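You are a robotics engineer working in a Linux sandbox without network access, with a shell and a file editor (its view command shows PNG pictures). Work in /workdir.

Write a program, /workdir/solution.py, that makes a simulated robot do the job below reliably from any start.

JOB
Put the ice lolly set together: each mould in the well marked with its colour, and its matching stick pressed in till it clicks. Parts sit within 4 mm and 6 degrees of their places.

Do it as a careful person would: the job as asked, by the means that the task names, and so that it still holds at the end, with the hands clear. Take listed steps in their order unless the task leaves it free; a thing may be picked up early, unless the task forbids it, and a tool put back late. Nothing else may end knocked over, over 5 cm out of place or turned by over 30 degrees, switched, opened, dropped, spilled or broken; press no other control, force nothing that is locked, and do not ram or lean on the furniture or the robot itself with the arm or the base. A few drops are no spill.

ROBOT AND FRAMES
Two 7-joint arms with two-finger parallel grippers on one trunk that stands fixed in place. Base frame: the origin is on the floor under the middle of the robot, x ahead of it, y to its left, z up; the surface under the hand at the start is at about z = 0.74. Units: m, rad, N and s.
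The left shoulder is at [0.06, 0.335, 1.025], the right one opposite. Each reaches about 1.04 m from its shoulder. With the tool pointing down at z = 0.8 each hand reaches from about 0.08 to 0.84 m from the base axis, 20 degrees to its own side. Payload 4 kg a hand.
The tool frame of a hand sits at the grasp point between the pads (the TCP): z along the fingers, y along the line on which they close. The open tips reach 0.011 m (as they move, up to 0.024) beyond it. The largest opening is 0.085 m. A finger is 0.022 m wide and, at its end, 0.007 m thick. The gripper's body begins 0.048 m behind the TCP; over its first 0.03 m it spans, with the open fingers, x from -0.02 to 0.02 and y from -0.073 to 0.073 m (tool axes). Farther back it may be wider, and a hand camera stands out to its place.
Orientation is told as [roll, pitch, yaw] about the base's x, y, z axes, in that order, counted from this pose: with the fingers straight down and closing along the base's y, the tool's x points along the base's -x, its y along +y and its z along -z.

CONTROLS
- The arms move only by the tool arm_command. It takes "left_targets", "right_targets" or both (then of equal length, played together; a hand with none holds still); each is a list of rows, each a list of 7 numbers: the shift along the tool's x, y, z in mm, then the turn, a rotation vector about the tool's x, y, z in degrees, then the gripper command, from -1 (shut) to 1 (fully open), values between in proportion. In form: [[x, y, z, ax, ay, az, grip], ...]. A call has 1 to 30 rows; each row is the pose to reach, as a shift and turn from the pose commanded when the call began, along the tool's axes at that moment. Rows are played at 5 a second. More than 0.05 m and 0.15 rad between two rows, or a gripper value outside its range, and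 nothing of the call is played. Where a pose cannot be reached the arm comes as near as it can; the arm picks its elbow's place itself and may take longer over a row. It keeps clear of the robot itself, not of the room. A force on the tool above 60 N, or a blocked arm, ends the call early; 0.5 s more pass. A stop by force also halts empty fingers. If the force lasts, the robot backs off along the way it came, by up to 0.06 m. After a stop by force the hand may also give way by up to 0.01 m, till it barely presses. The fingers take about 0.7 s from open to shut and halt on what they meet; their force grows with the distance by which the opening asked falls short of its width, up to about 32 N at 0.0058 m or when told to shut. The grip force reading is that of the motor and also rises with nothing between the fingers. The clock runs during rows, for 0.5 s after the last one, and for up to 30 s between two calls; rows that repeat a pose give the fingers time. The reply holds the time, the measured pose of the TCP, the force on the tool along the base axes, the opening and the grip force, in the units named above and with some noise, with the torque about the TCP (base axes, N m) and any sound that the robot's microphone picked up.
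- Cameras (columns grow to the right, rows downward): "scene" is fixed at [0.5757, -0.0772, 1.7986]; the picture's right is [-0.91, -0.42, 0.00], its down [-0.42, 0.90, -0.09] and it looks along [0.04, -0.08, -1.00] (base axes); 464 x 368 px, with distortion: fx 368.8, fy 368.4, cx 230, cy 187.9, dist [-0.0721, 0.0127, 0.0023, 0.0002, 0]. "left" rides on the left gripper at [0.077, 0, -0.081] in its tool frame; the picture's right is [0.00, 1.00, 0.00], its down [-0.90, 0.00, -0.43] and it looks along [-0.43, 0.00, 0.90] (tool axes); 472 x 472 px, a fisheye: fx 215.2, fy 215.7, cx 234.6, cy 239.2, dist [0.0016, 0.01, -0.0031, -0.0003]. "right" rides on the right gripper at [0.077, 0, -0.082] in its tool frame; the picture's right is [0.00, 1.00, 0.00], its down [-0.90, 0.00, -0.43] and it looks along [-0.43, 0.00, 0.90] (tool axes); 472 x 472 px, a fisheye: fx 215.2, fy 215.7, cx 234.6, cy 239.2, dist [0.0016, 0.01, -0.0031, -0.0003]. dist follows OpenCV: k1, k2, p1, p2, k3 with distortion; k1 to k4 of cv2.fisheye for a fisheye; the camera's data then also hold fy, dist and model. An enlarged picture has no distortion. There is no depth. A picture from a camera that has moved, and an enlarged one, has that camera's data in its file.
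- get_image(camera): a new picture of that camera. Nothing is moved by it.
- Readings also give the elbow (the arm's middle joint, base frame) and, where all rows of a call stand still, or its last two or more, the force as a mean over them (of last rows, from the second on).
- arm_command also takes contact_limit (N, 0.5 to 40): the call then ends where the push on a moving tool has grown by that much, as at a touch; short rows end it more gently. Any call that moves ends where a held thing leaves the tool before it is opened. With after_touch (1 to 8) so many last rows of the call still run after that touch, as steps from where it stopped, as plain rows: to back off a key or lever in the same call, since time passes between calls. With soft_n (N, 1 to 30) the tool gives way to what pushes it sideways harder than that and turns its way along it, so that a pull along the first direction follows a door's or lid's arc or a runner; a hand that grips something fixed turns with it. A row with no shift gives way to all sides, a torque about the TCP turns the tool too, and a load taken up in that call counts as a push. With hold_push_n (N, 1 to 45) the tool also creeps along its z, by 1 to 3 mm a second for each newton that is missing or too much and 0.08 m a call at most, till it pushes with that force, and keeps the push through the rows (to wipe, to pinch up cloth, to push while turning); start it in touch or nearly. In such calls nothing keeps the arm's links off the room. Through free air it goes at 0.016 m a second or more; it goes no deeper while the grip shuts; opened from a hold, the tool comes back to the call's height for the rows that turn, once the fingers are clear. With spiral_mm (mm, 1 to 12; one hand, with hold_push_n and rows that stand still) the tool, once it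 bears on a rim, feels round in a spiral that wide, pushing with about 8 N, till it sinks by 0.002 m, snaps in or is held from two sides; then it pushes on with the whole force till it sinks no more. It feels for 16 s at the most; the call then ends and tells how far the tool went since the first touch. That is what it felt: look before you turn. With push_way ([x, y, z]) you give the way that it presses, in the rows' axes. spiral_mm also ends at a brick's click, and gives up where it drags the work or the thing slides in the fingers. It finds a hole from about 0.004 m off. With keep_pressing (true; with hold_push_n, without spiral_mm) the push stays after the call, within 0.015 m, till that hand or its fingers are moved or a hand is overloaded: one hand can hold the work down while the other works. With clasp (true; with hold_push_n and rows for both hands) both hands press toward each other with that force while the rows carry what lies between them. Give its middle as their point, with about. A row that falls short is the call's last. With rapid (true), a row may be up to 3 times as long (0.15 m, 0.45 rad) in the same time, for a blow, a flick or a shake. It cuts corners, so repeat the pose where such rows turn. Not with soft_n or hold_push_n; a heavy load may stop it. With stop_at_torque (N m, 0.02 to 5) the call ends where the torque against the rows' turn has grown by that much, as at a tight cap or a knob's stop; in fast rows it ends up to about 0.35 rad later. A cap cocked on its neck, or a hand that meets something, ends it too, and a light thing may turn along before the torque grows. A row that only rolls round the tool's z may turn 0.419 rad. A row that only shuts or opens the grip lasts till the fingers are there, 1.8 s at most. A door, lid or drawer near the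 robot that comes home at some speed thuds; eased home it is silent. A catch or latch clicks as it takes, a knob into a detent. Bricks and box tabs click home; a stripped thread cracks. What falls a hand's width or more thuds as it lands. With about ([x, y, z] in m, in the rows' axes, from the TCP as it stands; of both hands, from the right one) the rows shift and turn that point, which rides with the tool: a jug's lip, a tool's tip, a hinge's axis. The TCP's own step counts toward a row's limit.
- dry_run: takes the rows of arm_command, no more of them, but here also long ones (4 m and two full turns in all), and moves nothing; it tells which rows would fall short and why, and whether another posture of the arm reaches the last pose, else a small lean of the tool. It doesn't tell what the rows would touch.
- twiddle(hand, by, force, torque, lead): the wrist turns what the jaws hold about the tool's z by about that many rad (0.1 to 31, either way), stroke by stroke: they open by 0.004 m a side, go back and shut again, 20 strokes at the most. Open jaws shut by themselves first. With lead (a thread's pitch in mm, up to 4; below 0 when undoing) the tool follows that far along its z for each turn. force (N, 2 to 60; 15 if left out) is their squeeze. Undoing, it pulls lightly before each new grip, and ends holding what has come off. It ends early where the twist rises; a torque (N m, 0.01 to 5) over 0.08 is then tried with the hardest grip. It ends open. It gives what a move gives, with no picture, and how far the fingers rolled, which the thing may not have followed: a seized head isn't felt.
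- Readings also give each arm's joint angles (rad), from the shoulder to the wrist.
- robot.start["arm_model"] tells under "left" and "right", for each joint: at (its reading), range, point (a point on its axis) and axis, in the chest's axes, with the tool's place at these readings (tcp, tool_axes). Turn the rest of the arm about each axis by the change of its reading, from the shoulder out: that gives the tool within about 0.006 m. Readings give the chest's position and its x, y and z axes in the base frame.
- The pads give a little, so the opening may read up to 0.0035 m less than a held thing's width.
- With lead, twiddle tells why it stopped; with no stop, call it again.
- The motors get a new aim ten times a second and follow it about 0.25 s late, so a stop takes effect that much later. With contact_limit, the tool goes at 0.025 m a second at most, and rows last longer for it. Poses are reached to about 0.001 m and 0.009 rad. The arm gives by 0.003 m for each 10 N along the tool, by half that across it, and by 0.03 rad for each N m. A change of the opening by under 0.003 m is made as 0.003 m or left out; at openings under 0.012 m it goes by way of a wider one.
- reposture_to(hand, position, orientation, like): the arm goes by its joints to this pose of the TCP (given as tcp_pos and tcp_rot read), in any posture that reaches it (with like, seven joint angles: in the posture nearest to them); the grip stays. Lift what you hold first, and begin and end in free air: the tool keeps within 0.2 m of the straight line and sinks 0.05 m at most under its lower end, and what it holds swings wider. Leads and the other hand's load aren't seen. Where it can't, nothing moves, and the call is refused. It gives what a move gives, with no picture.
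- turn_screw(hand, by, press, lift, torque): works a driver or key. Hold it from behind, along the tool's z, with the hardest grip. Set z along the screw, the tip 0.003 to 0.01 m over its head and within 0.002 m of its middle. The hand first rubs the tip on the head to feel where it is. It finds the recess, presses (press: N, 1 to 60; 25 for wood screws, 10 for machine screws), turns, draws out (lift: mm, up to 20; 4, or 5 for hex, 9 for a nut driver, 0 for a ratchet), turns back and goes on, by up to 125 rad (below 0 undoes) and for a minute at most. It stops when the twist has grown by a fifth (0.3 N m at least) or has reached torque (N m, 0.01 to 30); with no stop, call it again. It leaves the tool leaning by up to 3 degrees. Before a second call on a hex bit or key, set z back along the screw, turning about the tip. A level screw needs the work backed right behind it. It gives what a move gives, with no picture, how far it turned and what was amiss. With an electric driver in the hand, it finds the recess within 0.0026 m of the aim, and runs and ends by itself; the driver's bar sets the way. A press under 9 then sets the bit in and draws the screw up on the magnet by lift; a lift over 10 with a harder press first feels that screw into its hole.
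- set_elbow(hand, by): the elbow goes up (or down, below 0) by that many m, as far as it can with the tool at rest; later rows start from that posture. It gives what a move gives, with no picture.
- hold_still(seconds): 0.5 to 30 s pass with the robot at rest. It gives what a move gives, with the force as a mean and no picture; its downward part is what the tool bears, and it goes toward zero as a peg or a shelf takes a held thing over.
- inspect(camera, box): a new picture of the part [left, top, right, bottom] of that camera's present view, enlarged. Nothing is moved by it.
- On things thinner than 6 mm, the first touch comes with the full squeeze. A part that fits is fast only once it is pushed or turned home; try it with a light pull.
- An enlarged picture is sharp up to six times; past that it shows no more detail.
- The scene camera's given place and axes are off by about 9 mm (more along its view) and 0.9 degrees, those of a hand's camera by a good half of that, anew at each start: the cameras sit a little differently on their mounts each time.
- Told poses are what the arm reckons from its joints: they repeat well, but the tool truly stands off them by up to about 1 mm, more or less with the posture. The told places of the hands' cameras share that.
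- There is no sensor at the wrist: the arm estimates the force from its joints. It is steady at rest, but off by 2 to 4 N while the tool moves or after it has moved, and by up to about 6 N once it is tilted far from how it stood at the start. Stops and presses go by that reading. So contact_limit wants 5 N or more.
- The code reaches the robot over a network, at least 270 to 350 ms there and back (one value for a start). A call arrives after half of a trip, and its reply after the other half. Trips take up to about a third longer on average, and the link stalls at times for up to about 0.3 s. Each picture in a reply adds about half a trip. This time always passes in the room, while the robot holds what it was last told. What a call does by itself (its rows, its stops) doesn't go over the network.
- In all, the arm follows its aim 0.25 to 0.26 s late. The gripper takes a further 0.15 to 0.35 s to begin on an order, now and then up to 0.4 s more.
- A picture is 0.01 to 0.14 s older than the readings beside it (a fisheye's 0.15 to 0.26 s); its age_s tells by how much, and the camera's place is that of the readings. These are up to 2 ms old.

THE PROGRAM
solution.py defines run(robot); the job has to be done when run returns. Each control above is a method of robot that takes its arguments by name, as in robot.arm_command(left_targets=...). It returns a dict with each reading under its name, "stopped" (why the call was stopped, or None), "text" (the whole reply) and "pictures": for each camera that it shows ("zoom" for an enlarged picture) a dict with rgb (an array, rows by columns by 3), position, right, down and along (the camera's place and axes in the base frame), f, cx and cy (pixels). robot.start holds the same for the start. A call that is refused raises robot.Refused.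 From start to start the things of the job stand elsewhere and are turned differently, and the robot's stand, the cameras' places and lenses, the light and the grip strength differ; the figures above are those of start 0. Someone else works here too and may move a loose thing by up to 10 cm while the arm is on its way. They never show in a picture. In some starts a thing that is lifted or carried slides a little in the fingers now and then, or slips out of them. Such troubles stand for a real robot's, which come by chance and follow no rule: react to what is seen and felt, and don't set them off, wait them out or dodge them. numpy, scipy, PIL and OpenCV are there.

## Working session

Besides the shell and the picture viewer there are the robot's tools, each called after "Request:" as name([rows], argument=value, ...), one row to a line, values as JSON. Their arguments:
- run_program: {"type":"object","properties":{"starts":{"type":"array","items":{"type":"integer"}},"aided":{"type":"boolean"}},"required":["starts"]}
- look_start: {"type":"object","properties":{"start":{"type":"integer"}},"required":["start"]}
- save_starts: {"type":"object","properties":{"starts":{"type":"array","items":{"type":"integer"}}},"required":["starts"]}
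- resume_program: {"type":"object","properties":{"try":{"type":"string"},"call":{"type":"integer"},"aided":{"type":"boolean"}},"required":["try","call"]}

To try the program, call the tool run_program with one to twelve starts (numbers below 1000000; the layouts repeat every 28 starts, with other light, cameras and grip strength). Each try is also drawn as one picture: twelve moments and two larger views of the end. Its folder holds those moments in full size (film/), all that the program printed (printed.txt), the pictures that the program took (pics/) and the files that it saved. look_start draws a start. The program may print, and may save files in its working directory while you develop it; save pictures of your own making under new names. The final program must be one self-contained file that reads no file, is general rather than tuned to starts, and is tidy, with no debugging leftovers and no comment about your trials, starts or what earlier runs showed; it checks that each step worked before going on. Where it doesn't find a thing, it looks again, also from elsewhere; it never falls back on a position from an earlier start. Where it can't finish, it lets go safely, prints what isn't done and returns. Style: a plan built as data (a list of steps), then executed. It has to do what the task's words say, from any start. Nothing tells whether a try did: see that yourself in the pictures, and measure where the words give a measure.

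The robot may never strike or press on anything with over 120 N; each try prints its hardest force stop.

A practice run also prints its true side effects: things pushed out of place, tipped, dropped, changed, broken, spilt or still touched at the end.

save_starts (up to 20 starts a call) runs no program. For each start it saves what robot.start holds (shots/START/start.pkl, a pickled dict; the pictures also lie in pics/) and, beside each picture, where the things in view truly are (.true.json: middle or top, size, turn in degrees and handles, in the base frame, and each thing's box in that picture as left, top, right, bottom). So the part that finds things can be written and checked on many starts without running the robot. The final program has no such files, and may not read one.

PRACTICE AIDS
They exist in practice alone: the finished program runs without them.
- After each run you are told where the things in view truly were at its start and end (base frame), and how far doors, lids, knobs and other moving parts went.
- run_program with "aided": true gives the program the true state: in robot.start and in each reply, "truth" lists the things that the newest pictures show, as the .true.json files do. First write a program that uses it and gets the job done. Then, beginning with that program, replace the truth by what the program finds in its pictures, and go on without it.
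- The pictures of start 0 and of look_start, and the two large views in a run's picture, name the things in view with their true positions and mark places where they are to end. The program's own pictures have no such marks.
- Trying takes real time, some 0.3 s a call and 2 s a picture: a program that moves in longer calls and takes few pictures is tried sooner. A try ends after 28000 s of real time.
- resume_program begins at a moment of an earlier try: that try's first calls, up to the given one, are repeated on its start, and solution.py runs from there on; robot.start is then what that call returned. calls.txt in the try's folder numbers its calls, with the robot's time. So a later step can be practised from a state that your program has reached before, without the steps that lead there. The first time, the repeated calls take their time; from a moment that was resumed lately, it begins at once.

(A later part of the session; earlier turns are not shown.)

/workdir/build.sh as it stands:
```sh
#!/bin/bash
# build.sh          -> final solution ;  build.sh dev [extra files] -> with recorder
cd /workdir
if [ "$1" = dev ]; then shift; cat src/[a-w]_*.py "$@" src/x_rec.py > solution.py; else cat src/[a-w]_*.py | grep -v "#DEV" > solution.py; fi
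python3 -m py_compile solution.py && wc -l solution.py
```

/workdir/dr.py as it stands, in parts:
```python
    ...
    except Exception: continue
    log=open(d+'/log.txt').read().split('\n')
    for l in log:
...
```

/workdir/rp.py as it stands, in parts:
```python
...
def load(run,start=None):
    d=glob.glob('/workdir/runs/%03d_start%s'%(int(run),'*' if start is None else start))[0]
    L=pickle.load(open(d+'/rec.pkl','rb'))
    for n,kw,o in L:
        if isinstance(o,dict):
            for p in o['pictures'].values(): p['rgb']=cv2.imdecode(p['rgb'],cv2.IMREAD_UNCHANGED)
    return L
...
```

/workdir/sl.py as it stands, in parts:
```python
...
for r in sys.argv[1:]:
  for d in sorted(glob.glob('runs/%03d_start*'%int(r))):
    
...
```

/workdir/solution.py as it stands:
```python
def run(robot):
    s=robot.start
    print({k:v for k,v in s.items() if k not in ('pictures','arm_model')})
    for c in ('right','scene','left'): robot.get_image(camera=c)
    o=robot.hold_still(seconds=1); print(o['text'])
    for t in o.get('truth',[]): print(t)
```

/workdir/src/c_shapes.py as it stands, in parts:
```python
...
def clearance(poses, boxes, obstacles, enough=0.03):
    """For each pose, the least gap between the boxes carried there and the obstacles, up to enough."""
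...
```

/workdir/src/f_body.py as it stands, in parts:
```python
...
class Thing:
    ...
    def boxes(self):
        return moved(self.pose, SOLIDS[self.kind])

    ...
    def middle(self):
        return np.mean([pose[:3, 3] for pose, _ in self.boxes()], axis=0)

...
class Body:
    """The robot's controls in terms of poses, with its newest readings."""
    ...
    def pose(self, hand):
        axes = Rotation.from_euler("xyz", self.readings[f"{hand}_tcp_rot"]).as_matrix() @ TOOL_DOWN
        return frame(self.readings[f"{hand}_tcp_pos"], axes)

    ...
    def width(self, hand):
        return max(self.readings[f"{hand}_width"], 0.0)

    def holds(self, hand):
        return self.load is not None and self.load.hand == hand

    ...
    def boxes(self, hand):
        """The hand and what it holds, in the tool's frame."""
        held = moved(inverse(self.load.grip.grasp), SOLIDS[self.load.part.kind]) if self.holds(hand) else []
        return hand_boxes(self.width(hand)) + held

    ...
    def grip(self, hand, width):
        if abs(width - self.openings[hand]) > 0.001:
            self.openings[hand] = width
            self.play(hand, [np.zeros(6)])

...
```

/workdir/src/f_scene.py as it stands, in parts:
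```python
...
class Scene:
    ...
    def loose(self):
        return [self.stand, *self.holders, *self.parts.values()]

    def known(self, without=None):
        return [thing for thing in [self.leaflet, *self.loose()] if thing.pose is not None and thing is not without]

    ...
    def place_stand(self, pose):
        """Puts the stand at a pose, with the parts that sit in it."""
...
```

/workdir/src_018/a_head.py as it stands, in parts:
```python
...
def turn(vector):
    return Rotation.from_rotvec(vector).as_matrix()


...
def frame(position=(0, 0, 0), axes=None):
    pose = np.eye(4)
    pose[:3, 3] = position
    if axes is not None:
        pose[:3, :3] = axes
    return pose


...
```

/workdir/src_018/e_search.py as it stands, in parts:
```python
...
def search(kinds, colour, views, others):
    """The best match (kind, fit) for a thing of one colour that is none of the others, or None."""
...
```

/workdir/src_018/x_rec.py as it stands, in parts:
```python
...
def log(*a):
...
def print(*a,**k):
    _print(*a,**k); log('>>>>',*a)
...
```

```bash
cd /workdir && ./build.sh dev; python3 -c "
import random; random.seed(20)
print([56003]+[28*random.randrange(100,35000)+l for l in (4,14,26,27,11,16,19,22,6,13,2)])"; (timeout 500 python3 mc.py 30 | tail -5)
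```

```text
2100 solution.py
[56003, 280256, 479598, 189082, 603651, 313611, 52320, 757951, 749190, 140426, 192261, 232318]
mould 9 of 9
stick 21 of 21
```

Request:
run_program(starts=[56003,280256,479598,189082,603651,313611,52320,757951,749190,140426,192261,232318], aided=true)

```text
start 56003: the program ran to its end; ended at 1488 s after 687 calls; force stops 0; side effects: none; picture: runs/020_start56003/film.png
truly, at the start (base frame, m): lolly stand middle [0.724, -0.343, 0.76], turned -4.0 degrees; red lolly mould middle [0.553, -0.219, 0.782], turned -65.0 degrees; orange lolly mould middle [0.546, -0.474, 0.782], turned -178.0 degrees; yellow lolly mould middle [0.691, -0.146, 0.782], turned 126.0 degrees; green lolly mould middle [0.525, -0.289, 0.782], turned -98.0 degrees; blue lolly mould middle [0.411, -0.366, 0.782], turned -4.0 degrees; purple lolly mould middle [0.555, -0.402, 0.782], turned -10.0 degrees; red lolly stick middle [0.683, -0.522, 0.76], turned 111.0 degrees; orange lolly stick middle [0.677, -0.031, 0.76], turned 27.0 degrees; yellow lolly stick middle [0.35, 0.168, 0.76], turned -8.0 degrees; green lolly stick middle [0.365, -0.549, 0.76], turned -109.0 degrees; blue lolly stick middle [0.586, -0.822, 0.76], turned 33.0 degrees; purple lolly stick middle [0.791, 0.187, 0.76], turned -69.0 degrees; stick holder middle [0.56, 0.2, 0.772], turned -90.0 degrees; stick holder middle [0.56, -0.68, 0.772], turned -90.0 degrees
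truly, at the end (base frame, m): lolly stand middle [0.725, -0.343, 0.76], turned -4.0 degrees; red lolly mould middle [0.648, -0.366, 0.786], turned -4.0 degrees; orange lolly mould middle [0.722, -0.373, 0.786], turned 176.0 degrees; yellow lolly mould middle [0.798, -0.379, 0.786], turned 176.0 degrees; green lolly mould middle [0.653, -0.301, 0.786], turned -4.0 degrees; blue lolly mould middle [0.728, -0.307, 0.786], turned 175.0 degrees; purple lolly mould middle [0.802, -0.312, 0.786], turned -4.0 degrees; red lolly stick middle [0.649, -0.367, 0.819], turned 176.0 degrees; orange lolly stick middle [0.723, -0.373, 0.819], turned 176.0 degrees; yellow lolly stick middle [0.798, -0.379, 0.819], turned 176.0 degrees; green lolly stick middle [0.654, -0.301, 0.819], turned 176.0 degrees; blue lolly stick middle [0.728, -0.307, 0.819], turned 175.0 degrees; purple lolly stick middle [0.803, -0.312, 0.819], turned -4.0 degrees; stick holder middle [0.56, -0.68, 0.772], turned -90.0 degrees
All moulds are in their wells, and all sticks clicked in.
calls 688 cpu 44

start 280256: the program ran to its end; ended at 1769 s after 800 calls; force stops 0; side effects: none; picture: runs/020_start280256/film.png
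truly, at the start (base frame, m): lolly stand middle [0.713, -0.163, 0.76], turned -175.0 degrees; red lolly mould middle [0.429, -0.31, 0.782], turned 25.0 degrees; orange lolly mould middle [0.622, -0.356, 0.782], turned -44.0 degrees; yellow lolly mould middle [0.455, -0.108, 0.782], turned -171.0 degrees; green lolly mould middle [0.528, -0.293, 0.782], turned 17.0 degrees; blue lolly mould middle [0.392, -0.1, 0.782], turned 109.0 degrees; purple lolly mould middle [0.498, -0.515, 0.782], turned -154.0 degrees; red lolly stick middle [0.761, -0.601, 0.76], turned 163.0 degrees; orange lolly stick middle [0.738, 0.324, 0.76], turned 119.0 degrees; yellow lolly stick middle [0.396, 0.049, 0.76], turned 89.0 degrees; green lolly stick middle [0.422, -0.482, 0.76], turned -1.0 degrees; blue lolly stick middle [0.744, -0.348, 0.76], turned 109.0 degrees; purple lolly stick middle [0.395, 0.186, 0.76], turned -103.0 degrees; stick holder middle [0.543, 0.306, 0.772], turned -106.0 degrees
truly, at the end (base frame, m): lolly stand middle [0.714, -0.163, 0.76], turned -175.0 degrees; red lolly mould middle [0.786, -0.127, 0.786], turned -175.0 degrees; orange lolly mould middle [0.712, -0.134, 0.786], turned 5.0 degrees; yellow lolly mould middle [0.637, -0.14, 0.786], turned -174.0 degrees; green lolly mould middle [0.791, -0.192, 0.786], turned 6.0 degrees; blue lolly mould middle [0.717, -0.199, 0.786], turned -175.0 degrees; purple lolly mould middle [0.643, -0.206, 0.786], turned -175.0 degrees; red lolly stick middle [0.787, -0.127, 0.819], turned 5.0 degrees; orange lolly stick middle [0.712, -0.134, 0.819], turned 5.0 degrees; yellow lolly stick middle [0.637, -0.14, 0.819], turned 6.0 degrees; green lolly stick middle [0.791, -0.192, 0.819], turned -175.0 degrees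; blue lolly stick middle [0.718, -0.199, 0.819], turned 5.0 degrees; purple lolly stick middle [0.643, -0.206, 0.819], turned 5.0 degrees; stick holder middle [0.56, -0.63, 0.772], turned -90.0 degrees
seat stick blue: the blue stick slipped out of the fingers
seat stick green: the green stick slipped out of the fingers
All moulds are in their wells, and all sticks clicked in.
calls 801 cpu 52

start 479598: the program ran to its end; ended at 1562 s after 712 calls; force stops 0; side effects: none; picture: runs/020_start479598/film.png
truly, at the start (base frame, m): lolly stand middle [0.669, -0.172, 0.76], turned -76.0 degrees; red lolly mould middle [0.428, -0.155, 0.782], turned -139.0 degrees; orange lolly mould middle [0.755, -0.547, 0.782], turned 127.0 degrees; yellow lolly mould middle [0.451, -0.429, 0.782], turned -106.0 degrees; green lolly mould middle [0.728, -0.362, 0.782], turned 32.0 degrees; blue lolly mould middle [0.584, 0.09, 0.782], turned -178.0 degrees; purple lolly mould middle [0.376, -0.492, 0.782], turned 112.0 degrees; red lolly stick middle [0.588, -0.454, 0.76], turned -74.0 degrees; orange lolly stick middle [0.76, 0.049, 0.76], turned 27.0 degrees; yellow lolly stick middle [0.416, -0.058, 0.76], turned -83.0 degrees; green lolly stick middle [0.486, -0.606, 0.8], turned 53.0 degrees; blue lolly stick middle [0.813, -0.682, 0.76], turned 109.0 degrees; purple lolly stick middle [0.446, 0.252, 0.76], turned 162.0 degrees; stick holder middle [0.61, 0.25, 0.772], turned -90.0 degrees; stick holder middle [0.584, -0.608, 0.772], turned -84.0 degrees
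truly, at the end (base frame, m): lolly stand middle [0.669, -0.173, 0.76], turned -76.0 degrees; red lolly mould middle [0.622, -0.108, 0.786], turned -76.0 degrees; orange lolly mould middle [0.641, -0.18, 0.786], turned -76.0 degrees; yellow lolly mould middle [0.658, -0.252, 0.786], turned -76.0 degrees; green lolly mould middle [0.685, -0.091, 0.786], turned 104.0 degrees; blue lolly mould middle [0.704, -0.164, 0.786], turned 105.0 degrees; purple lolly mould middle [0.722, -0.237, 0.786], turned -76.0 degrees; red lolly stick middle [0.622, -0.108, 0.819], turned 104.0 degrees; orange lolly stick middle [0.641, -0.181, 0.819], turned 104.0 degrees; yellow lolly stick middle [0.658, -0.252, 0.819], turned -76.0 degrees; green lolly stick middle [0.685, -0.091, 0.819], turned 104.0 degrees; blue lolly stick middle [0.704, -0.164, 0.819], turned 105.0 degrees; purple lolly stick middle [0.722, -0.236, 0.819], turned 105.0 degrees; stick holder middle [0.584, -0.608, 0.772], turned -84.0 degrees
seat stick yellow: the yellow stick slipped out of the fingers
seat stick orange: the orange stick slipped out of the fingers
All moulds are in their wells, and all sticks clicked in.
calls 713 cpu 39

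start 189082: the program ran to its end; ended at 1451 s after 651 calls; force stops 0; side effects: none; picture: runs/020_start189082/film.png
truly, at the start (base frame, m): lolly stand middle [0.705, -0.087, 0.76], turned -34.0 degrees; red lolly mould middle [0.507, 0.088, 0.782], turned -126.0 degrees; orange lolly mould middle [0.581, -0.272, 0.782], turned 65.0 degrees; yellow lolly mould middle [0.604, -0.389, 0.782], turned 111.0 degrees; green lolly mould middle [0.446, 0.189, 0.782], turned 124.0 degrees; blue lolly mould middle [0.811, 0.282, 0.782], turned 7.0 degrees; purple lolly mould middle [0.471, -0.07, 0.782], turned -99.0 degrees; red lolly stick middle [0.722, -0.328, 0.76], turned 6.0 degrees; orange lolly stick middle [0.545, 0.221, 0.76], turned -122.0 degrees; yellow lolly stick middle [0.743, 0.432, 0.76], turned 111.0 degrees; green lolly stick middle [0.489, -0.23, 0.76], turned 130.0 degrees; blue lolly stick middle [0.451, -0.576, 0.76], turned 58.0 degrees; purple lolly stick middle [0.795, 0.141, 0.76], turned -125.0 degrees; stick holder middle [0.66, 0.35, 0.772], turned -90.0 degrees; stick holder middle [0.66, -0.53, 0.772], turned -90.0 degrees
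truly, at the end (base frame, m): lolly stand middle [0.706, -0.087, 0.76], turned -34.0 degrees; red lolly mould middle [0.628, -0.071, 0.786], turned 146.0 degrees; orange lolly mould middle [0.69, -0.112, 0.786], turned -34.0 degrees; yellow lolly mould middle [0.752, -0.154, 0.786], turned 146.0 degrees; green lolly mould middle [0.665, -0.016, 0.786], turned -34.0 degrees; blue lolly mould middle [0.727, -0.057, 0.786], turned -34.0 degrees; purple lolly mould middle [0.789, -0.099, 0.786], turned -34.0 degrees; red lolly stick middle [0.628, -0.071, 0.819], turned 146.0 degrees; orange lolly stick middle [0.691, -0.113, 0.819], turned 147.0 degrees; yellow lolly stick middle [0.753, -0.154, 0.819], turned 147.0 degrees; green lolly stick middle [0.665, -0.016, 0.819], turned 147.0 degrees; blue lolly stick middle [0.728, -0.057, 0.819], turned 146.0 degrees; purple lolly stick middle [0.789, -0.099, 0.819], turned -34.0 degrees
All moulds are in their wells, and all sticks clicked in.
calls 652 cpu 34

start 603651: the program ran to its end; ended at 1467 s after 679 calls; force stops 0; side effects: none; picture: runs/020_start603651/film.png
truly, at the start (base frame, m): lolly stand middle [0.654, -0.067, 0.76], turned -11.0 degrees; red lolly mould middle [0.633, 0.162, 0.782], turned 134.0 degrees; orange lolly mould middle [0.642, -0.205, 0.782], turned 155.0 degrees; yellow lolly mould middle [0.646, -0.335, 0.782], turned -5.0 degrees; green lolly mould middle [0.529, 0.176, 0.782], turned 111.0 degrees; blue lolly mould middle [0.438, -0.098, 0.782], turned 132.0 degrees; purple lolly mould middle [0.374, -0.356, 0.782], turned 102.0 degrees; red lolly stick middle [0.792, -0.448, 0.76], turned 7.0 degrees; orange lolly stick middle [0.738, 0.133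, 0.76], turned 167.0 degrees; yellow lolly stick middle [0.576, 0.285, 0.76], turned -110.0 degrees; green lolly stick middle [0.812, -0.298, 0.76], turned 13.0 degrees; blue lolly stick middle [0.533, -0.223, 0.76], turned 177.0 degrees; purple lolly stick middle [0.723, 0.205, 0.76], turned -178.0 degrees; stick holder middle [0.56, -0.48, 0.772], turned -90.0 degrees; stick holder middle [0.56, 0.4, 0.772], turned -90.0 degrees
truly, at the end (base frame, m): lolly stand middle [0.655, -0.066, 0.76], turned -11.0 degrees; red lolly mould middle [0.575, -0.082, 0.786], turned 169.0 degrees; orange lolly mould middle [0.649, -0.096, 0.786], turned 168.0 degrees; yellow lolly mould middle [0.723, -0.11, 0.786], turned -11.0 degrees; green lolly mould middle [0.589, -0.017, 0.786], turned -11.0 degrees; blue lolly mould middle [0.662, -0.032, 0.786], turned -11.0 degrees; purple lolly mould middle [0.736, -0.045, 0.786], turned -11.0 degrees; red lolly stick middle [0.575, -0.082, 0.819], turned 169.0 degrees; orange lolly stick middle [0.649, -0.096, 0.819], turned 169.0 degrees; yellow lolly stick middle [0.724, -0.11, 0.819], turned 169.0 degrees; green lolly stick middle [0.589, -0.017, 0.819], turned 169.0 degrees; blue lolly stick middle [0.663, -0.032, 0.819], turned 169.0 degrees; purple lolly stick middle [0.736, -0.046, 0.819], turned 168.0 degrees; stick holder middle [0.56, -0.48, 0.772], turned -90.0 degrees; stick holder middle [0.56, 0.4, 0.772], turned -90.0 degrees
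All moulds are in their wells, and all sticks clicked in.
calls 680 cpu 38

start 313611: the program ran to its end; ended at 1243 s after 583 calls; force stops 0; side effects: none; picture: runs/020_start313611/film.png
truly, at the start (base frame, m): lolly stand middle [0.561, 0.006, 0.76], turned 179.0 degrees; red lolly mould middle [0.457, -0.182, 0.782], turned 129.0 degrees; orange lolly mould middle [0.623, -0.327, 0.782], turned -66.0 degrees; yellow lolly mould middle [0.441, -0.409, 0.782], turned 156.0 degrees; green lolly mould middle [0.749, 0.114, 0.782], turned 22.0 degrees; blue lolly mould middle [0.423, 0.236, 0.782], turned -72.0 degrees; purple lolly mould middle [0.388, -0.291, 0.782], turned 147.0 degrees; red lolly stick middle [0.573, -0.207, 0.76], turned -100.0 degrees; orange lolly stick middle [0.798, 0.423, 0.76], turned 78.0 degrees; yellow lolly stick middle [0.598, 0.151, 0.76], turned -22.0 degrees; green lolly stick middle [0.622, -0.498, 0.8], turned 5.0 degrees; blue lolly stick middle [0.8, -0.234, 0.76], turned -170.0 degrees; purple lolly stick middle [0.495, 0.508, 0.76], turned -145.0 degrees; stick holder middle [0.61, 0.4, 0.772], turned -90.0 degrees
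truly, at the end (base frame, m): lolly stand middle [0.562, 0.005, 0.76], turned 179.0 degrees; red lolly mould middle [0.638, 0.033, 0.786], turned 178.0 degrees; orange lolly mould middle [0.563, 0.036, 0.786], turned 179.0 degrees; yellow lolly mould middle [0.488, 0.037, 0.786], turned 178.0 degrees; green lolly mould middle [0.636, -0.033, 0.786], turned -2.0 degrees; blue lolly mould middle [0.561, -0.031, 0.786], turned 178.0 degrees; purple lolly mould middle [0.486, -0.029, 0.786], turned 179.0 degrees; red lolly stick middle [0.638, 0.033, 0.819], turned -1.0 degrees; orange lolly stick middle [0.563, 0.036, 0.819], turned -2.0 degrees; yellow lolly stick middle [0.488, 0.037, 0.819], turned -2.0 degrees; green lolly stick middle [0.637, -0.033, 0.819], turned 178.0 degrees; blue lolly stick middle [0.562, -0.031, 0.819], turned -2.0 degrees; purple lolly stick middle [0.486, -0.029, 0.819], turned -2.0 degrees
All moulds are in their wells, and all sticks clicked in.
calls 584 cpu 31

start 52320: the program ran to its end; ended at 1464 s after 667 calls; force stops 0; side effects: none; picture: runs/020_start52320/film.png
truly, at the start (base frame, m): lolly stand middle [0.423, -0.18, 0.76], turned -23.0 degrees; red lolly mould middle [0.39, -0.005, 0.782], turned 141.0 degrees; orange lolly mould middle [0.71, -0.465, 0.782], turned -172.0 degrees; yellow lolly mould middle [0.773, -0.253, 0.782], turned 137.0 degrees; green lolly mould middle [0.586, 0.085, 0.782], turned -130.0 degrees; blue lolly mould middle [0.702, 0.064, 0.782], turned -45.0 degrees; purple lolly mould middle [0.64, -0.194, 0.782], turned 178.0 degrees; red lolly stick middle [0.641, -0.308, 0.76], turned 33.0 degrees; orange lolly stick middle [0.697, 0.307, 0.76], turned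 -15.0 degrees; yellow lolly stick middle [0.481, 0.003, 0.76], turned 6.0 degrees; green lolly stick middle [0.473, -0.588, 0.76], turned -135.0 degrees; blue lolly stick middle [0.476, -0.359, 0.76], turned -86.0 degrees; purple lolly stick middle [0.545, 0.316, 0.799], turned -8.0 degrees; stick holder middle [0.567, 0.281, 0.772], turned -82.0 degrees; stick holder middle [0.588, -0.555, 0.772], turned -88.0 degrees
truly, at the end (base frame, m): lolly stand middle [0.423, -0.181, 0.76], turned -24.0 degrees; red lolly mould middle [0.342, -0.177, 0.786], turned 156.0 degrees; orange lolly mould middle [0.41, -0.207, 0.786], turned -24.0 degrees; yellow lolly mould middle [0.48, -0.238, 0.786], turned -24.0 degrees; green lolly mould middle [0.369, -0.118, 0.786], turned -24.0 degrees; blue lolly mould middle [0.437, -0.148, 0.786], turned -24.0 degrees; purple lolly mould middle [0.506, -0.178, 0.786], turned 156.0 degrees; red lolly stick middle [0.342, -0.178, 0.819], turned -24.0 degrees; orange lolly stick middle [0.41, -0.207, 0.819], turned -24.0 degrees; yellow lolly stick middle [0.48, -0.238, 0.819], turned 156.0 degrees; green lolly stick middle [0.37, -0.118, 0.819], turned -24.0 degrees; blue lolly stick middle [0.438, -0.148, 0.819], turned -24.0 degrees; purple lolly stick middle [0.507, -0.179, 0.819], turned -24.0 degrees; stick holder middle [0.588, -0.555, 0.772], turned -88.0 degrees
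seat mould green: the purple stick is not where it was
All moulds are in their wells, and all sticks clicked in.
calls 668 cpu 37

start 757951: the program ran to its end; ended at 1116 s after 545 calls; force stops 0; side effects: none; picture: runs/020_start757951/film.png
truly, at the start (base frame, m): lolly stand middle [0.423, -0.109, 0.76], turned -120.0 degrees; red lolly mould middle [0.707, -0.024, 0.782], turned -153.0 degrees; orange lolly mould middle [0.334, -0.394, 0.782], turned -104.0 degrees; yellow lolly mould middle [0.508, 0.071, 0.782], turned 104.0 degrees; green lolly mould middle [0.62, -0.017, 0.782], turned 26.0 degrees; blue lolly mould middle [0.713, 0.265, 0.782], turned 88.0 degrees; purple lolly mould middle [0.466, -0.297, 0.782], turned -98.0 degrees; red lolly stick middle [0.707, -0.264, 0.76], turned 31.0 degrees; orange lolly stick middle [0.611, 0.186, 0.76], turned -84.0 degrees; yellow lolly stick middle [0.566, 0.303, 0.8], turned -112.0 degrees; green lolly stick middle [0.42, -0.535, 0.76], turned -154.0 degrees; blue lolly stick middle [0.566, -0.35, 0.76], turned -105.0 degrees; purple lolly stick middle [0.555, 0.461, 0.76], turned -48.0 degrees; stick holder middle [0.572, 0.341, 0.772], turned -89.0 degrees
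truly, at the end (base frame, m): lolly stand middle [0.424, -0.11, 0.76], turned -120.0 degrees; red lolly mould middle [0.434, -0.029, 0.786], turned 60.0 degrees; orange lolly mould middle [0.397, -0.095, 0.786], turned -120.0 degrees; yellow lolly mould middle [0.36, -0.161, 0.786], turned 61.0 degrees; green lolly mould middle [0.492, -0.063, 0.786], turned -120.0 degrees; blue lolly mould middle [0.455, -0.128, 0.786], turned 61.0 degrees; purple lolly mould middle [0.418, -0.193, 0.786], turned -120.0 degrees; red lolly stick middle [0.434, -0.029, 0.819], turned 60.0 degrees; orange lolly stick middle [0.397, -0.095, 0.819], turned 60.0 degrees; yellow lolly stick middle [0.36, -0.161, 0.819], turned -119.0 degrees; green lolly stick middle [0.492, -0.063, 0.819], turned 60.0 degrees; blue lolly stick middle [0.455, -0.129, 0.819], turned 61.0 degrees; purple lolly stick middle [0.418, -0.194, 0.819], turned 61.0 degrees; stick holder middle [0.56, -0.53, 0.772], turned -90.0 degrees
All moulds are in their wells, and all sticks clicked in.
calls 546 cpu 31

start 749190: the program ran to its end; ended at 1561 s after 701 calls; force stops 0; side effects: none; picture: runs/020_start749190/film.png
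truly, at the start (base frame, m): lolly stand middle [0.606, -0.125, 0.76], turned 94.0 degrees; red lolly mould middle [0.744, -0.194, 0.782], turned 73.0 degrees; orange lolly mould middle [0.65, -0.307, 0.782], turned -63.0 degrees; yellow lolly mould middle [0.517, -0.366, 0.782], turned 45.0 degrees; green lolly mould middle [0.62, 0.066, 0.782], turned -117.0 degrees; blue lolly mould middle [0.754, -0.111, 0.782], turned -99.0 degrees; purple lolly mould middle [0.456, 0.031, 0.782], turned 68.0 degrees; red lolly stick middle [0.58, -0.441, 0.76], turned 90.0 degrees; orange lolly stick middle [0.705, 0.279, 0.76], turned -90.0 degrees; yellow lolly stick middle [0.573, 0.187, 0.76], turned -84.0 degrees; green lolly stick middle [0.642, -0.643, 0.76], turned -100.0 degrees; blue lolly stick middle [0.715, -0.489, 0.76], turned 77.0 degrees; purple lolly stick middle [0.404, 0.265, 0.76], turned -88.0 degrees; stick holder middle [0.61, 0.35, 0.772], turned -90.0 degrees; stick holder middle [0.61, -0.53, 0.772], turned -90.0 degrees
truly, at the end (base frame, m): lolly stand middle [0.607, -0.125, 0.76], turned 94.0 degrees; red lolly mould middle [0.644, -0.198, 0.786], turned 95.0 degrees; orange lolly mould middle [0.637, -0.123, 0.786], turned 94.0 degrees; yellow lolly mould middle [0.632, -0.048, 0.786], turned -86.0 degrees; green lolly mould middle [0.578, -0.204, 0.786], turned -85.0 degrees; blue lolly mould middle [0.572, -0.128, 0.786], turned -86.0 degrees; purple lolly mould middle [0.566, -0.054, 0.786], turned 95.0 degrees; red lolly stick middle [0.644, -0.198, 0.819], turned 95.0 degrees; orange lolly stick middle [0.637, -0.122, 0.819], turned 94.0 degrees; yellow lolly stick middle [0.632, -0.047, 0.819], turned 96.0 degrees; green lolly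 stick middle [0.578, -0.204, 0.819], turned 95.0 degrees; blue lolly stick middle [0.572, -0.129, 0.819], turned 94.0 degrees; purple lolly stick middle [0.566, -0.054, 0.819], turned 95.0 degrees; stick holder middle [0.61, -0.53, 0.772], turned -90.0 degrees
seat stick red: the red stick slipped out of the fingers
seat stick green: the green stick slipped out of the fingers
All moulds are in their wells, and all sticks clicked in.
calls 702 cpu 39

start 140426: the program ran to its end; ended at 1352 s after 597 calls; force stops 0; side effects: none; picture: runs/020_start140426/film.png
truly, at the start (base frame, m): lolly stand middle [0.695, -0.128, 0.76], turned 87.0 degrees; red lolly mould middle [0.567, -0.007, 0.782], turned 12.0 degrees; orange lolly mould middle [0.505, -0.238, 0.782], turned 11.0 degrees; yellow lolly mould middle [0.484, -0.151, 0.782], turned -56.0 degrees; green lolly mould middle [0.621, 0.219, 0.782], turned -76.0 degrees; blue lolly mould middle [0.766, 0.196, 0.782], turned 114.0 degrees; purple lolly mould middle [0.563, -0.139, 0.782], turned -45.0 degrees; red lolly stick middle [0.515, -0.341, 0.76], turned 91.0 degrees; orange lolly stick middle [0.516, 0.316, 0.76], turned 104.0 degrees; yellow lolly stick middle [0.456, 0.202, 0.76], turned -4.0 degrees; green lolly stick middle [0.482, -0.62, 0.76], turned -90.0 degrees; blue lolly stick middle [0.357, -0.387, 0.76], turned 92.0 degrees; purple lolly stick middle [0.349, 0.01, 0.76], turned 25.0 degrees; stick holder middle [0.499, 0.386, 0.772], turned -80.0 degrees; stick holder middle [0.56, -0.53, 0.772], turned -90.0 degrees
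truly, at the end (base frame, m): lolly stand middle [0.696, -0.127, 0.76], turned 87.0 degrees; red lolly mould middle [0.722, -0.203, 0.786], turned 87.0 degrees; orange lolly mould middle [0.726, -0.128, 0.786], turned 87.0 degrees; yellow lolly mould middle [0.729, -0.053, 0.786], turned -93.0 degrees; green lolly mould middle [0.657, -0.2, 0.786], turned -93.0 degrees; blue lolly mould middle [0.66, -0.126, 0.786], turned 87.0 degrees; purple lolly mould middle [0.664, -0.05, 0.786], turned -93.0 degrees; red lolly stick middle [0.722, -0.204, 0.819], turned 88.0 degrees; orange lolly stick middle [0.726, -0.129, 0.819], turned 87.0 degrees; yellow lolly stick middle [0.729, -0.053, 0.819], turned 87.0 degrees; green lolly stick middle [0.657, -0.199, 0.819], turned 88.0 degrees; blue lolly stick middle [0.66, -0.126, 0.819], turned 87.0 degrees; purple lolly stick middle [0.664, -0.049, 0.819], turned 87.0 degrees; stick holder middle [0.56, -0.53, 0.772], turned -90.0 degrees; stick holder middle [0.499, 0.386, 0.772], turned -80.0 degrees
All moulds are in their wells, and all sticks clicked in.
calls 598 cpu 29

start 192261: the program ran to its end; ended at 1631 s after 757 calls; force stops 0; side effects: none; picture: runs/020_start192261/film.png
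truly, at the start (base frame, m): lolly stand middle [0.466, -0.371, 0.76], turned -110.0 degrees; red lolly mould middle [0.534, -0.187, 0.782], turned 110.0 degrees; orange lolly mould middle [0.4, -0.569, 0.782], turned 86.0 degrees; yellow lolly mould middle [0.691, -0.305, 0.782], turned -92.0 degrees; green lolly mould middle [0.623, -0.038, 0.782], turned -64.0 degrees; blue lolly mould middle [0.492, 0.069, 0.782], turned -116.0 degrees; purple lolly mould middle [0.662, -0.235, 0.782], turned 131.0 degrees; red lolly stick middle [0.7, -0.393, 0.76], turned -87.0 degrees; orange lolly stick middle [0.432, -0.114, 0.76], turned 64.0 degrees; yellow lolly stick middle [0.336, 0.094, 0.76], turned -91.0 degrees; green lolly stick middle [0.773, -0.663, 0.76], turned 20.0 degrees; blue lolly stick middle [0.672, -0.506, 0.76], turned -89.0 degrees; purple lolly stick middle [0.592, 0.313, 0.76], turned 169.0 degrees; stick holder middle [0.56, 0.2, 0.772], turned -90.0 degrees
truly, at the end (base frame, m): lolly stand middle [0.467, -0.371, 0.76], turned -110.0 degrees; red lolly mould middle [0.465, -0.29, 0.786], turned 69.0 degrees; orange lolly mould middle [0.439, -0.36, 0.786], turned 70.0 degrees; yellow lolly mould middle [0.412, -0.431, 0.786], turned -110.0 degrees; green lolly mould middle [0.527, -0.314, 0.786], turned -110.0 degrees; blue lolly mould middle [0.501, -0.383, 0.786], turned -110.0 degrees; purple lolly mould middle [0.474, -0.453, 0.786], turned -110.0 degrees; red lolly stick middle [0.465, -0.291, 0.819], turned 69.0 degrees; orange lolly stick middle [0.439, -0.36, 0.819], turned -111.0 degrees; yellow lolly stick middle [0.412, -0.431, 0.819], turned -110.0 degrees; green lolly stick middle [0.527, -0.314, 0.819], turned 70.0 degrees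; blue lolly stick middle [0.501, -0.384, 0.819], turned 70.0 degrees; purple lolly stick middle [0.474, -0.454, 0.819], turned 70.0 degrees; stick holder middle [0.56, -0.68, 0.772], turned -90.0 degrees
seat stick yellow: the yellow stick slipped out of the fingers
seat stick orange: the orange stick slipped out of the fingers
All moulds are in their wells, and all sticks clicked in.
calls 758 cpu 46

start 232318: the program ran to its end; ended at 1327 s after 587 calls; force stops 0; side effects: none; picture: runs/020_start232318/film.png
truly, at the start (base frame, m): lolly stand middle [0.675, 0.011, 0.76], turned 13.0 degrees; red lolly mould middle [0.602, -0.189, 0.782], turned -83.0 degrees; orange lolly mould middle [0.835, -0.175, 0.782], turned -99.0 degrees; yellow lolly mould middle [0.531, -0.213, 0.782], turned 16.0 degrees; green lolly mould middle [0.634, 0.317, 0.782], turned -26.0 degrees; blue lolly mould middle [0.518, -0.147, 0.782], turned -46.0 degrees; purple lolly mould middle [0.574, -0.33, 0.782], turned 102.0 degrees; red lolly stick middle [0.833, -0.353, 0.76], turned -157.0 degrees; orange lolly stick middle [0.703, 0.246, 0.76], turned -88.0 degrees; yellow lolly stick middle [0.427, 0.343, 0.76], turned -44.0 degrees; green lolly stick middle [0.462, -0.311, 0.76], turned -172.0 degrees; blue lolly stick middle [0.676, -0.307, 0.76], turned 39.0 degrees; purple lolly stick middle [0.411, 0.183, 0.76], turned -161.0 degrees; stick holder middle [0.61, 0.4, 0.772], turned -90.0 degrees
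truly, at the end (base frame, m): lolly stand middle [0.676, 0.011, 0.76], turned 13.0 degrees; red lolly mould middle [0.61, -0.035, 0.786], turned -167.0 degrees; orange lolly mould middle [0.683, -0.017, 0.786], turned 13.0 degrees; yellow lolly mould middle [0.755, -0.002, 0.786], turned 13.0 degrees; green lolly mould middle [0.595, 0.03, 0.786], turned 13.0 degrees; blue lolly mould middle [0.668, 0.046, 0.786], turned 13.0 degrees; purple lolly mould middle [0.742, 0.064, 0.786], turned 13.0 degrees; red lolly stick middle [0.611, -0.035, 0.819], turned -167.0 degrees; orange lolly stick middle [0.684, -0.017, 0.819], turned -167.0 degrees; yellow lolly stick middle [0.756, -0.002, 0.819], turned 13.0 degrees; green lolly stick middle [0.596, 0.03, 0.819], turned 13.0 degrees; blue lolly stick middle [0.668, 0.046, 0.819], turned 13.0 degrees; purple lolly stick middle [0.742, 0.064, 0.819], turned 13.0 degrees; stick holder middle [0.61, -0.48, 0.772], turned -90.0 degrees
All moulds are in their wells, and all sticks clicked in.
calls 588 cpu 26
```

```bash
cd /workdir && cp -r src src_020 && cat > hook.py <<'E'


import random
_rng=random.Random(0)
P_DROP,P_MOVE=0.2,0.25
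_init=Job.__init__
def _i(s,robot):
    _rng.seed(str(robot.start['left_tcp_pos'])+str(robot.start['pictures']['left']['rgb'].sum())); _init(s,robot)
Job.__init__=_i
_follow=Body.follow
def _f(s,hand,poses):
    if s.holds(hand) and s.readings['t']<2600 and _rng.random()<P_DROP:
        k=min(len(poses),_rng.randrange(1,int(1.3*len(poses))+2)); _follow(s,hand,poses[:k])
        load,s.load=s.load,None; log('HOOK drop',load.part,s.pose(hand)[:3,3])
        s.grip(hand,s.width(hand)+0.015); s.load=load; s.grip(hand,0)
    return _follow(s,hand,poses)
Body.follow=_f
_seat=Job.seat; _done=set()
def _s(s,kind,colour):
    sc=s.scene; part=sc.parts[kind,colour]
    if (kind,colour) not in _done and _rng.random()<P_MOVE and part.pose is not None:
        th=_rng.choice([part,part,sc.stand,sc.stand,_rng.choice([t for t in sc.loose() if t.pose is not None and not t.seated])])
        for _ in range(50):
            a,r=_rng.uniform(0,7),_rng.uniform(0.02,0.1); c=th.middle()*(1,1,0)
            P=frame(c+r*np.array([np.cos(a),np.sin(a),0]),turn(_rng.uniform(-.3,.3)*Z))@frame(-c)@th.pose
            ob=[b for t in sc.known(without=th) if not(th is sc.stand and t.seated) for b in t.boxes()]
            if 0.33<P[0,3]<0.78 and clearance(P,SOLIDS[th.kind],ob)>0.01:
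                log('HOOK move',th,(P-th.pose)[:2,3])
                if th is sc.stand: sc.place_stand(P)
                else: th.pose=P
                break
    _done.add((kind,colour))
    return _seat(s,kind,colour)
Job.seat=_s
E
cat > ck.py <<'E'
"""ck.py RUN: events of each start"""
import sys,glob,re
for d in sorted(glob.glob('runs/%03d_start*'%int(sys.argv[1]))):
    if len(sys.argv)>2 and d.split('start')[1] not in sys.argv[2:]: continue
    print('==',d[5:],'L%d'%(int(d.split('start')[1])%28))
    for l in open(d+'/log.txt'):
        if re.search('>>>>|HOOK|PUSH',l) and 'All moulds' not in l: print('  ',l.rstrip().replace('>>>> ','')[:150])
E
./build.sh dev hook.py; python3 -c "
import random; random.seed(21)
print([28*random.randrange(100,35000)+l for l in (0,1,5,7,8,9,10,12,15,17,18,20)])"
```

```text
2134 solution.py
[305480, 769805, 769893, 518903, 881952, 399177, 873778, 943164, 339683, 929645, 970862, 435980]
```

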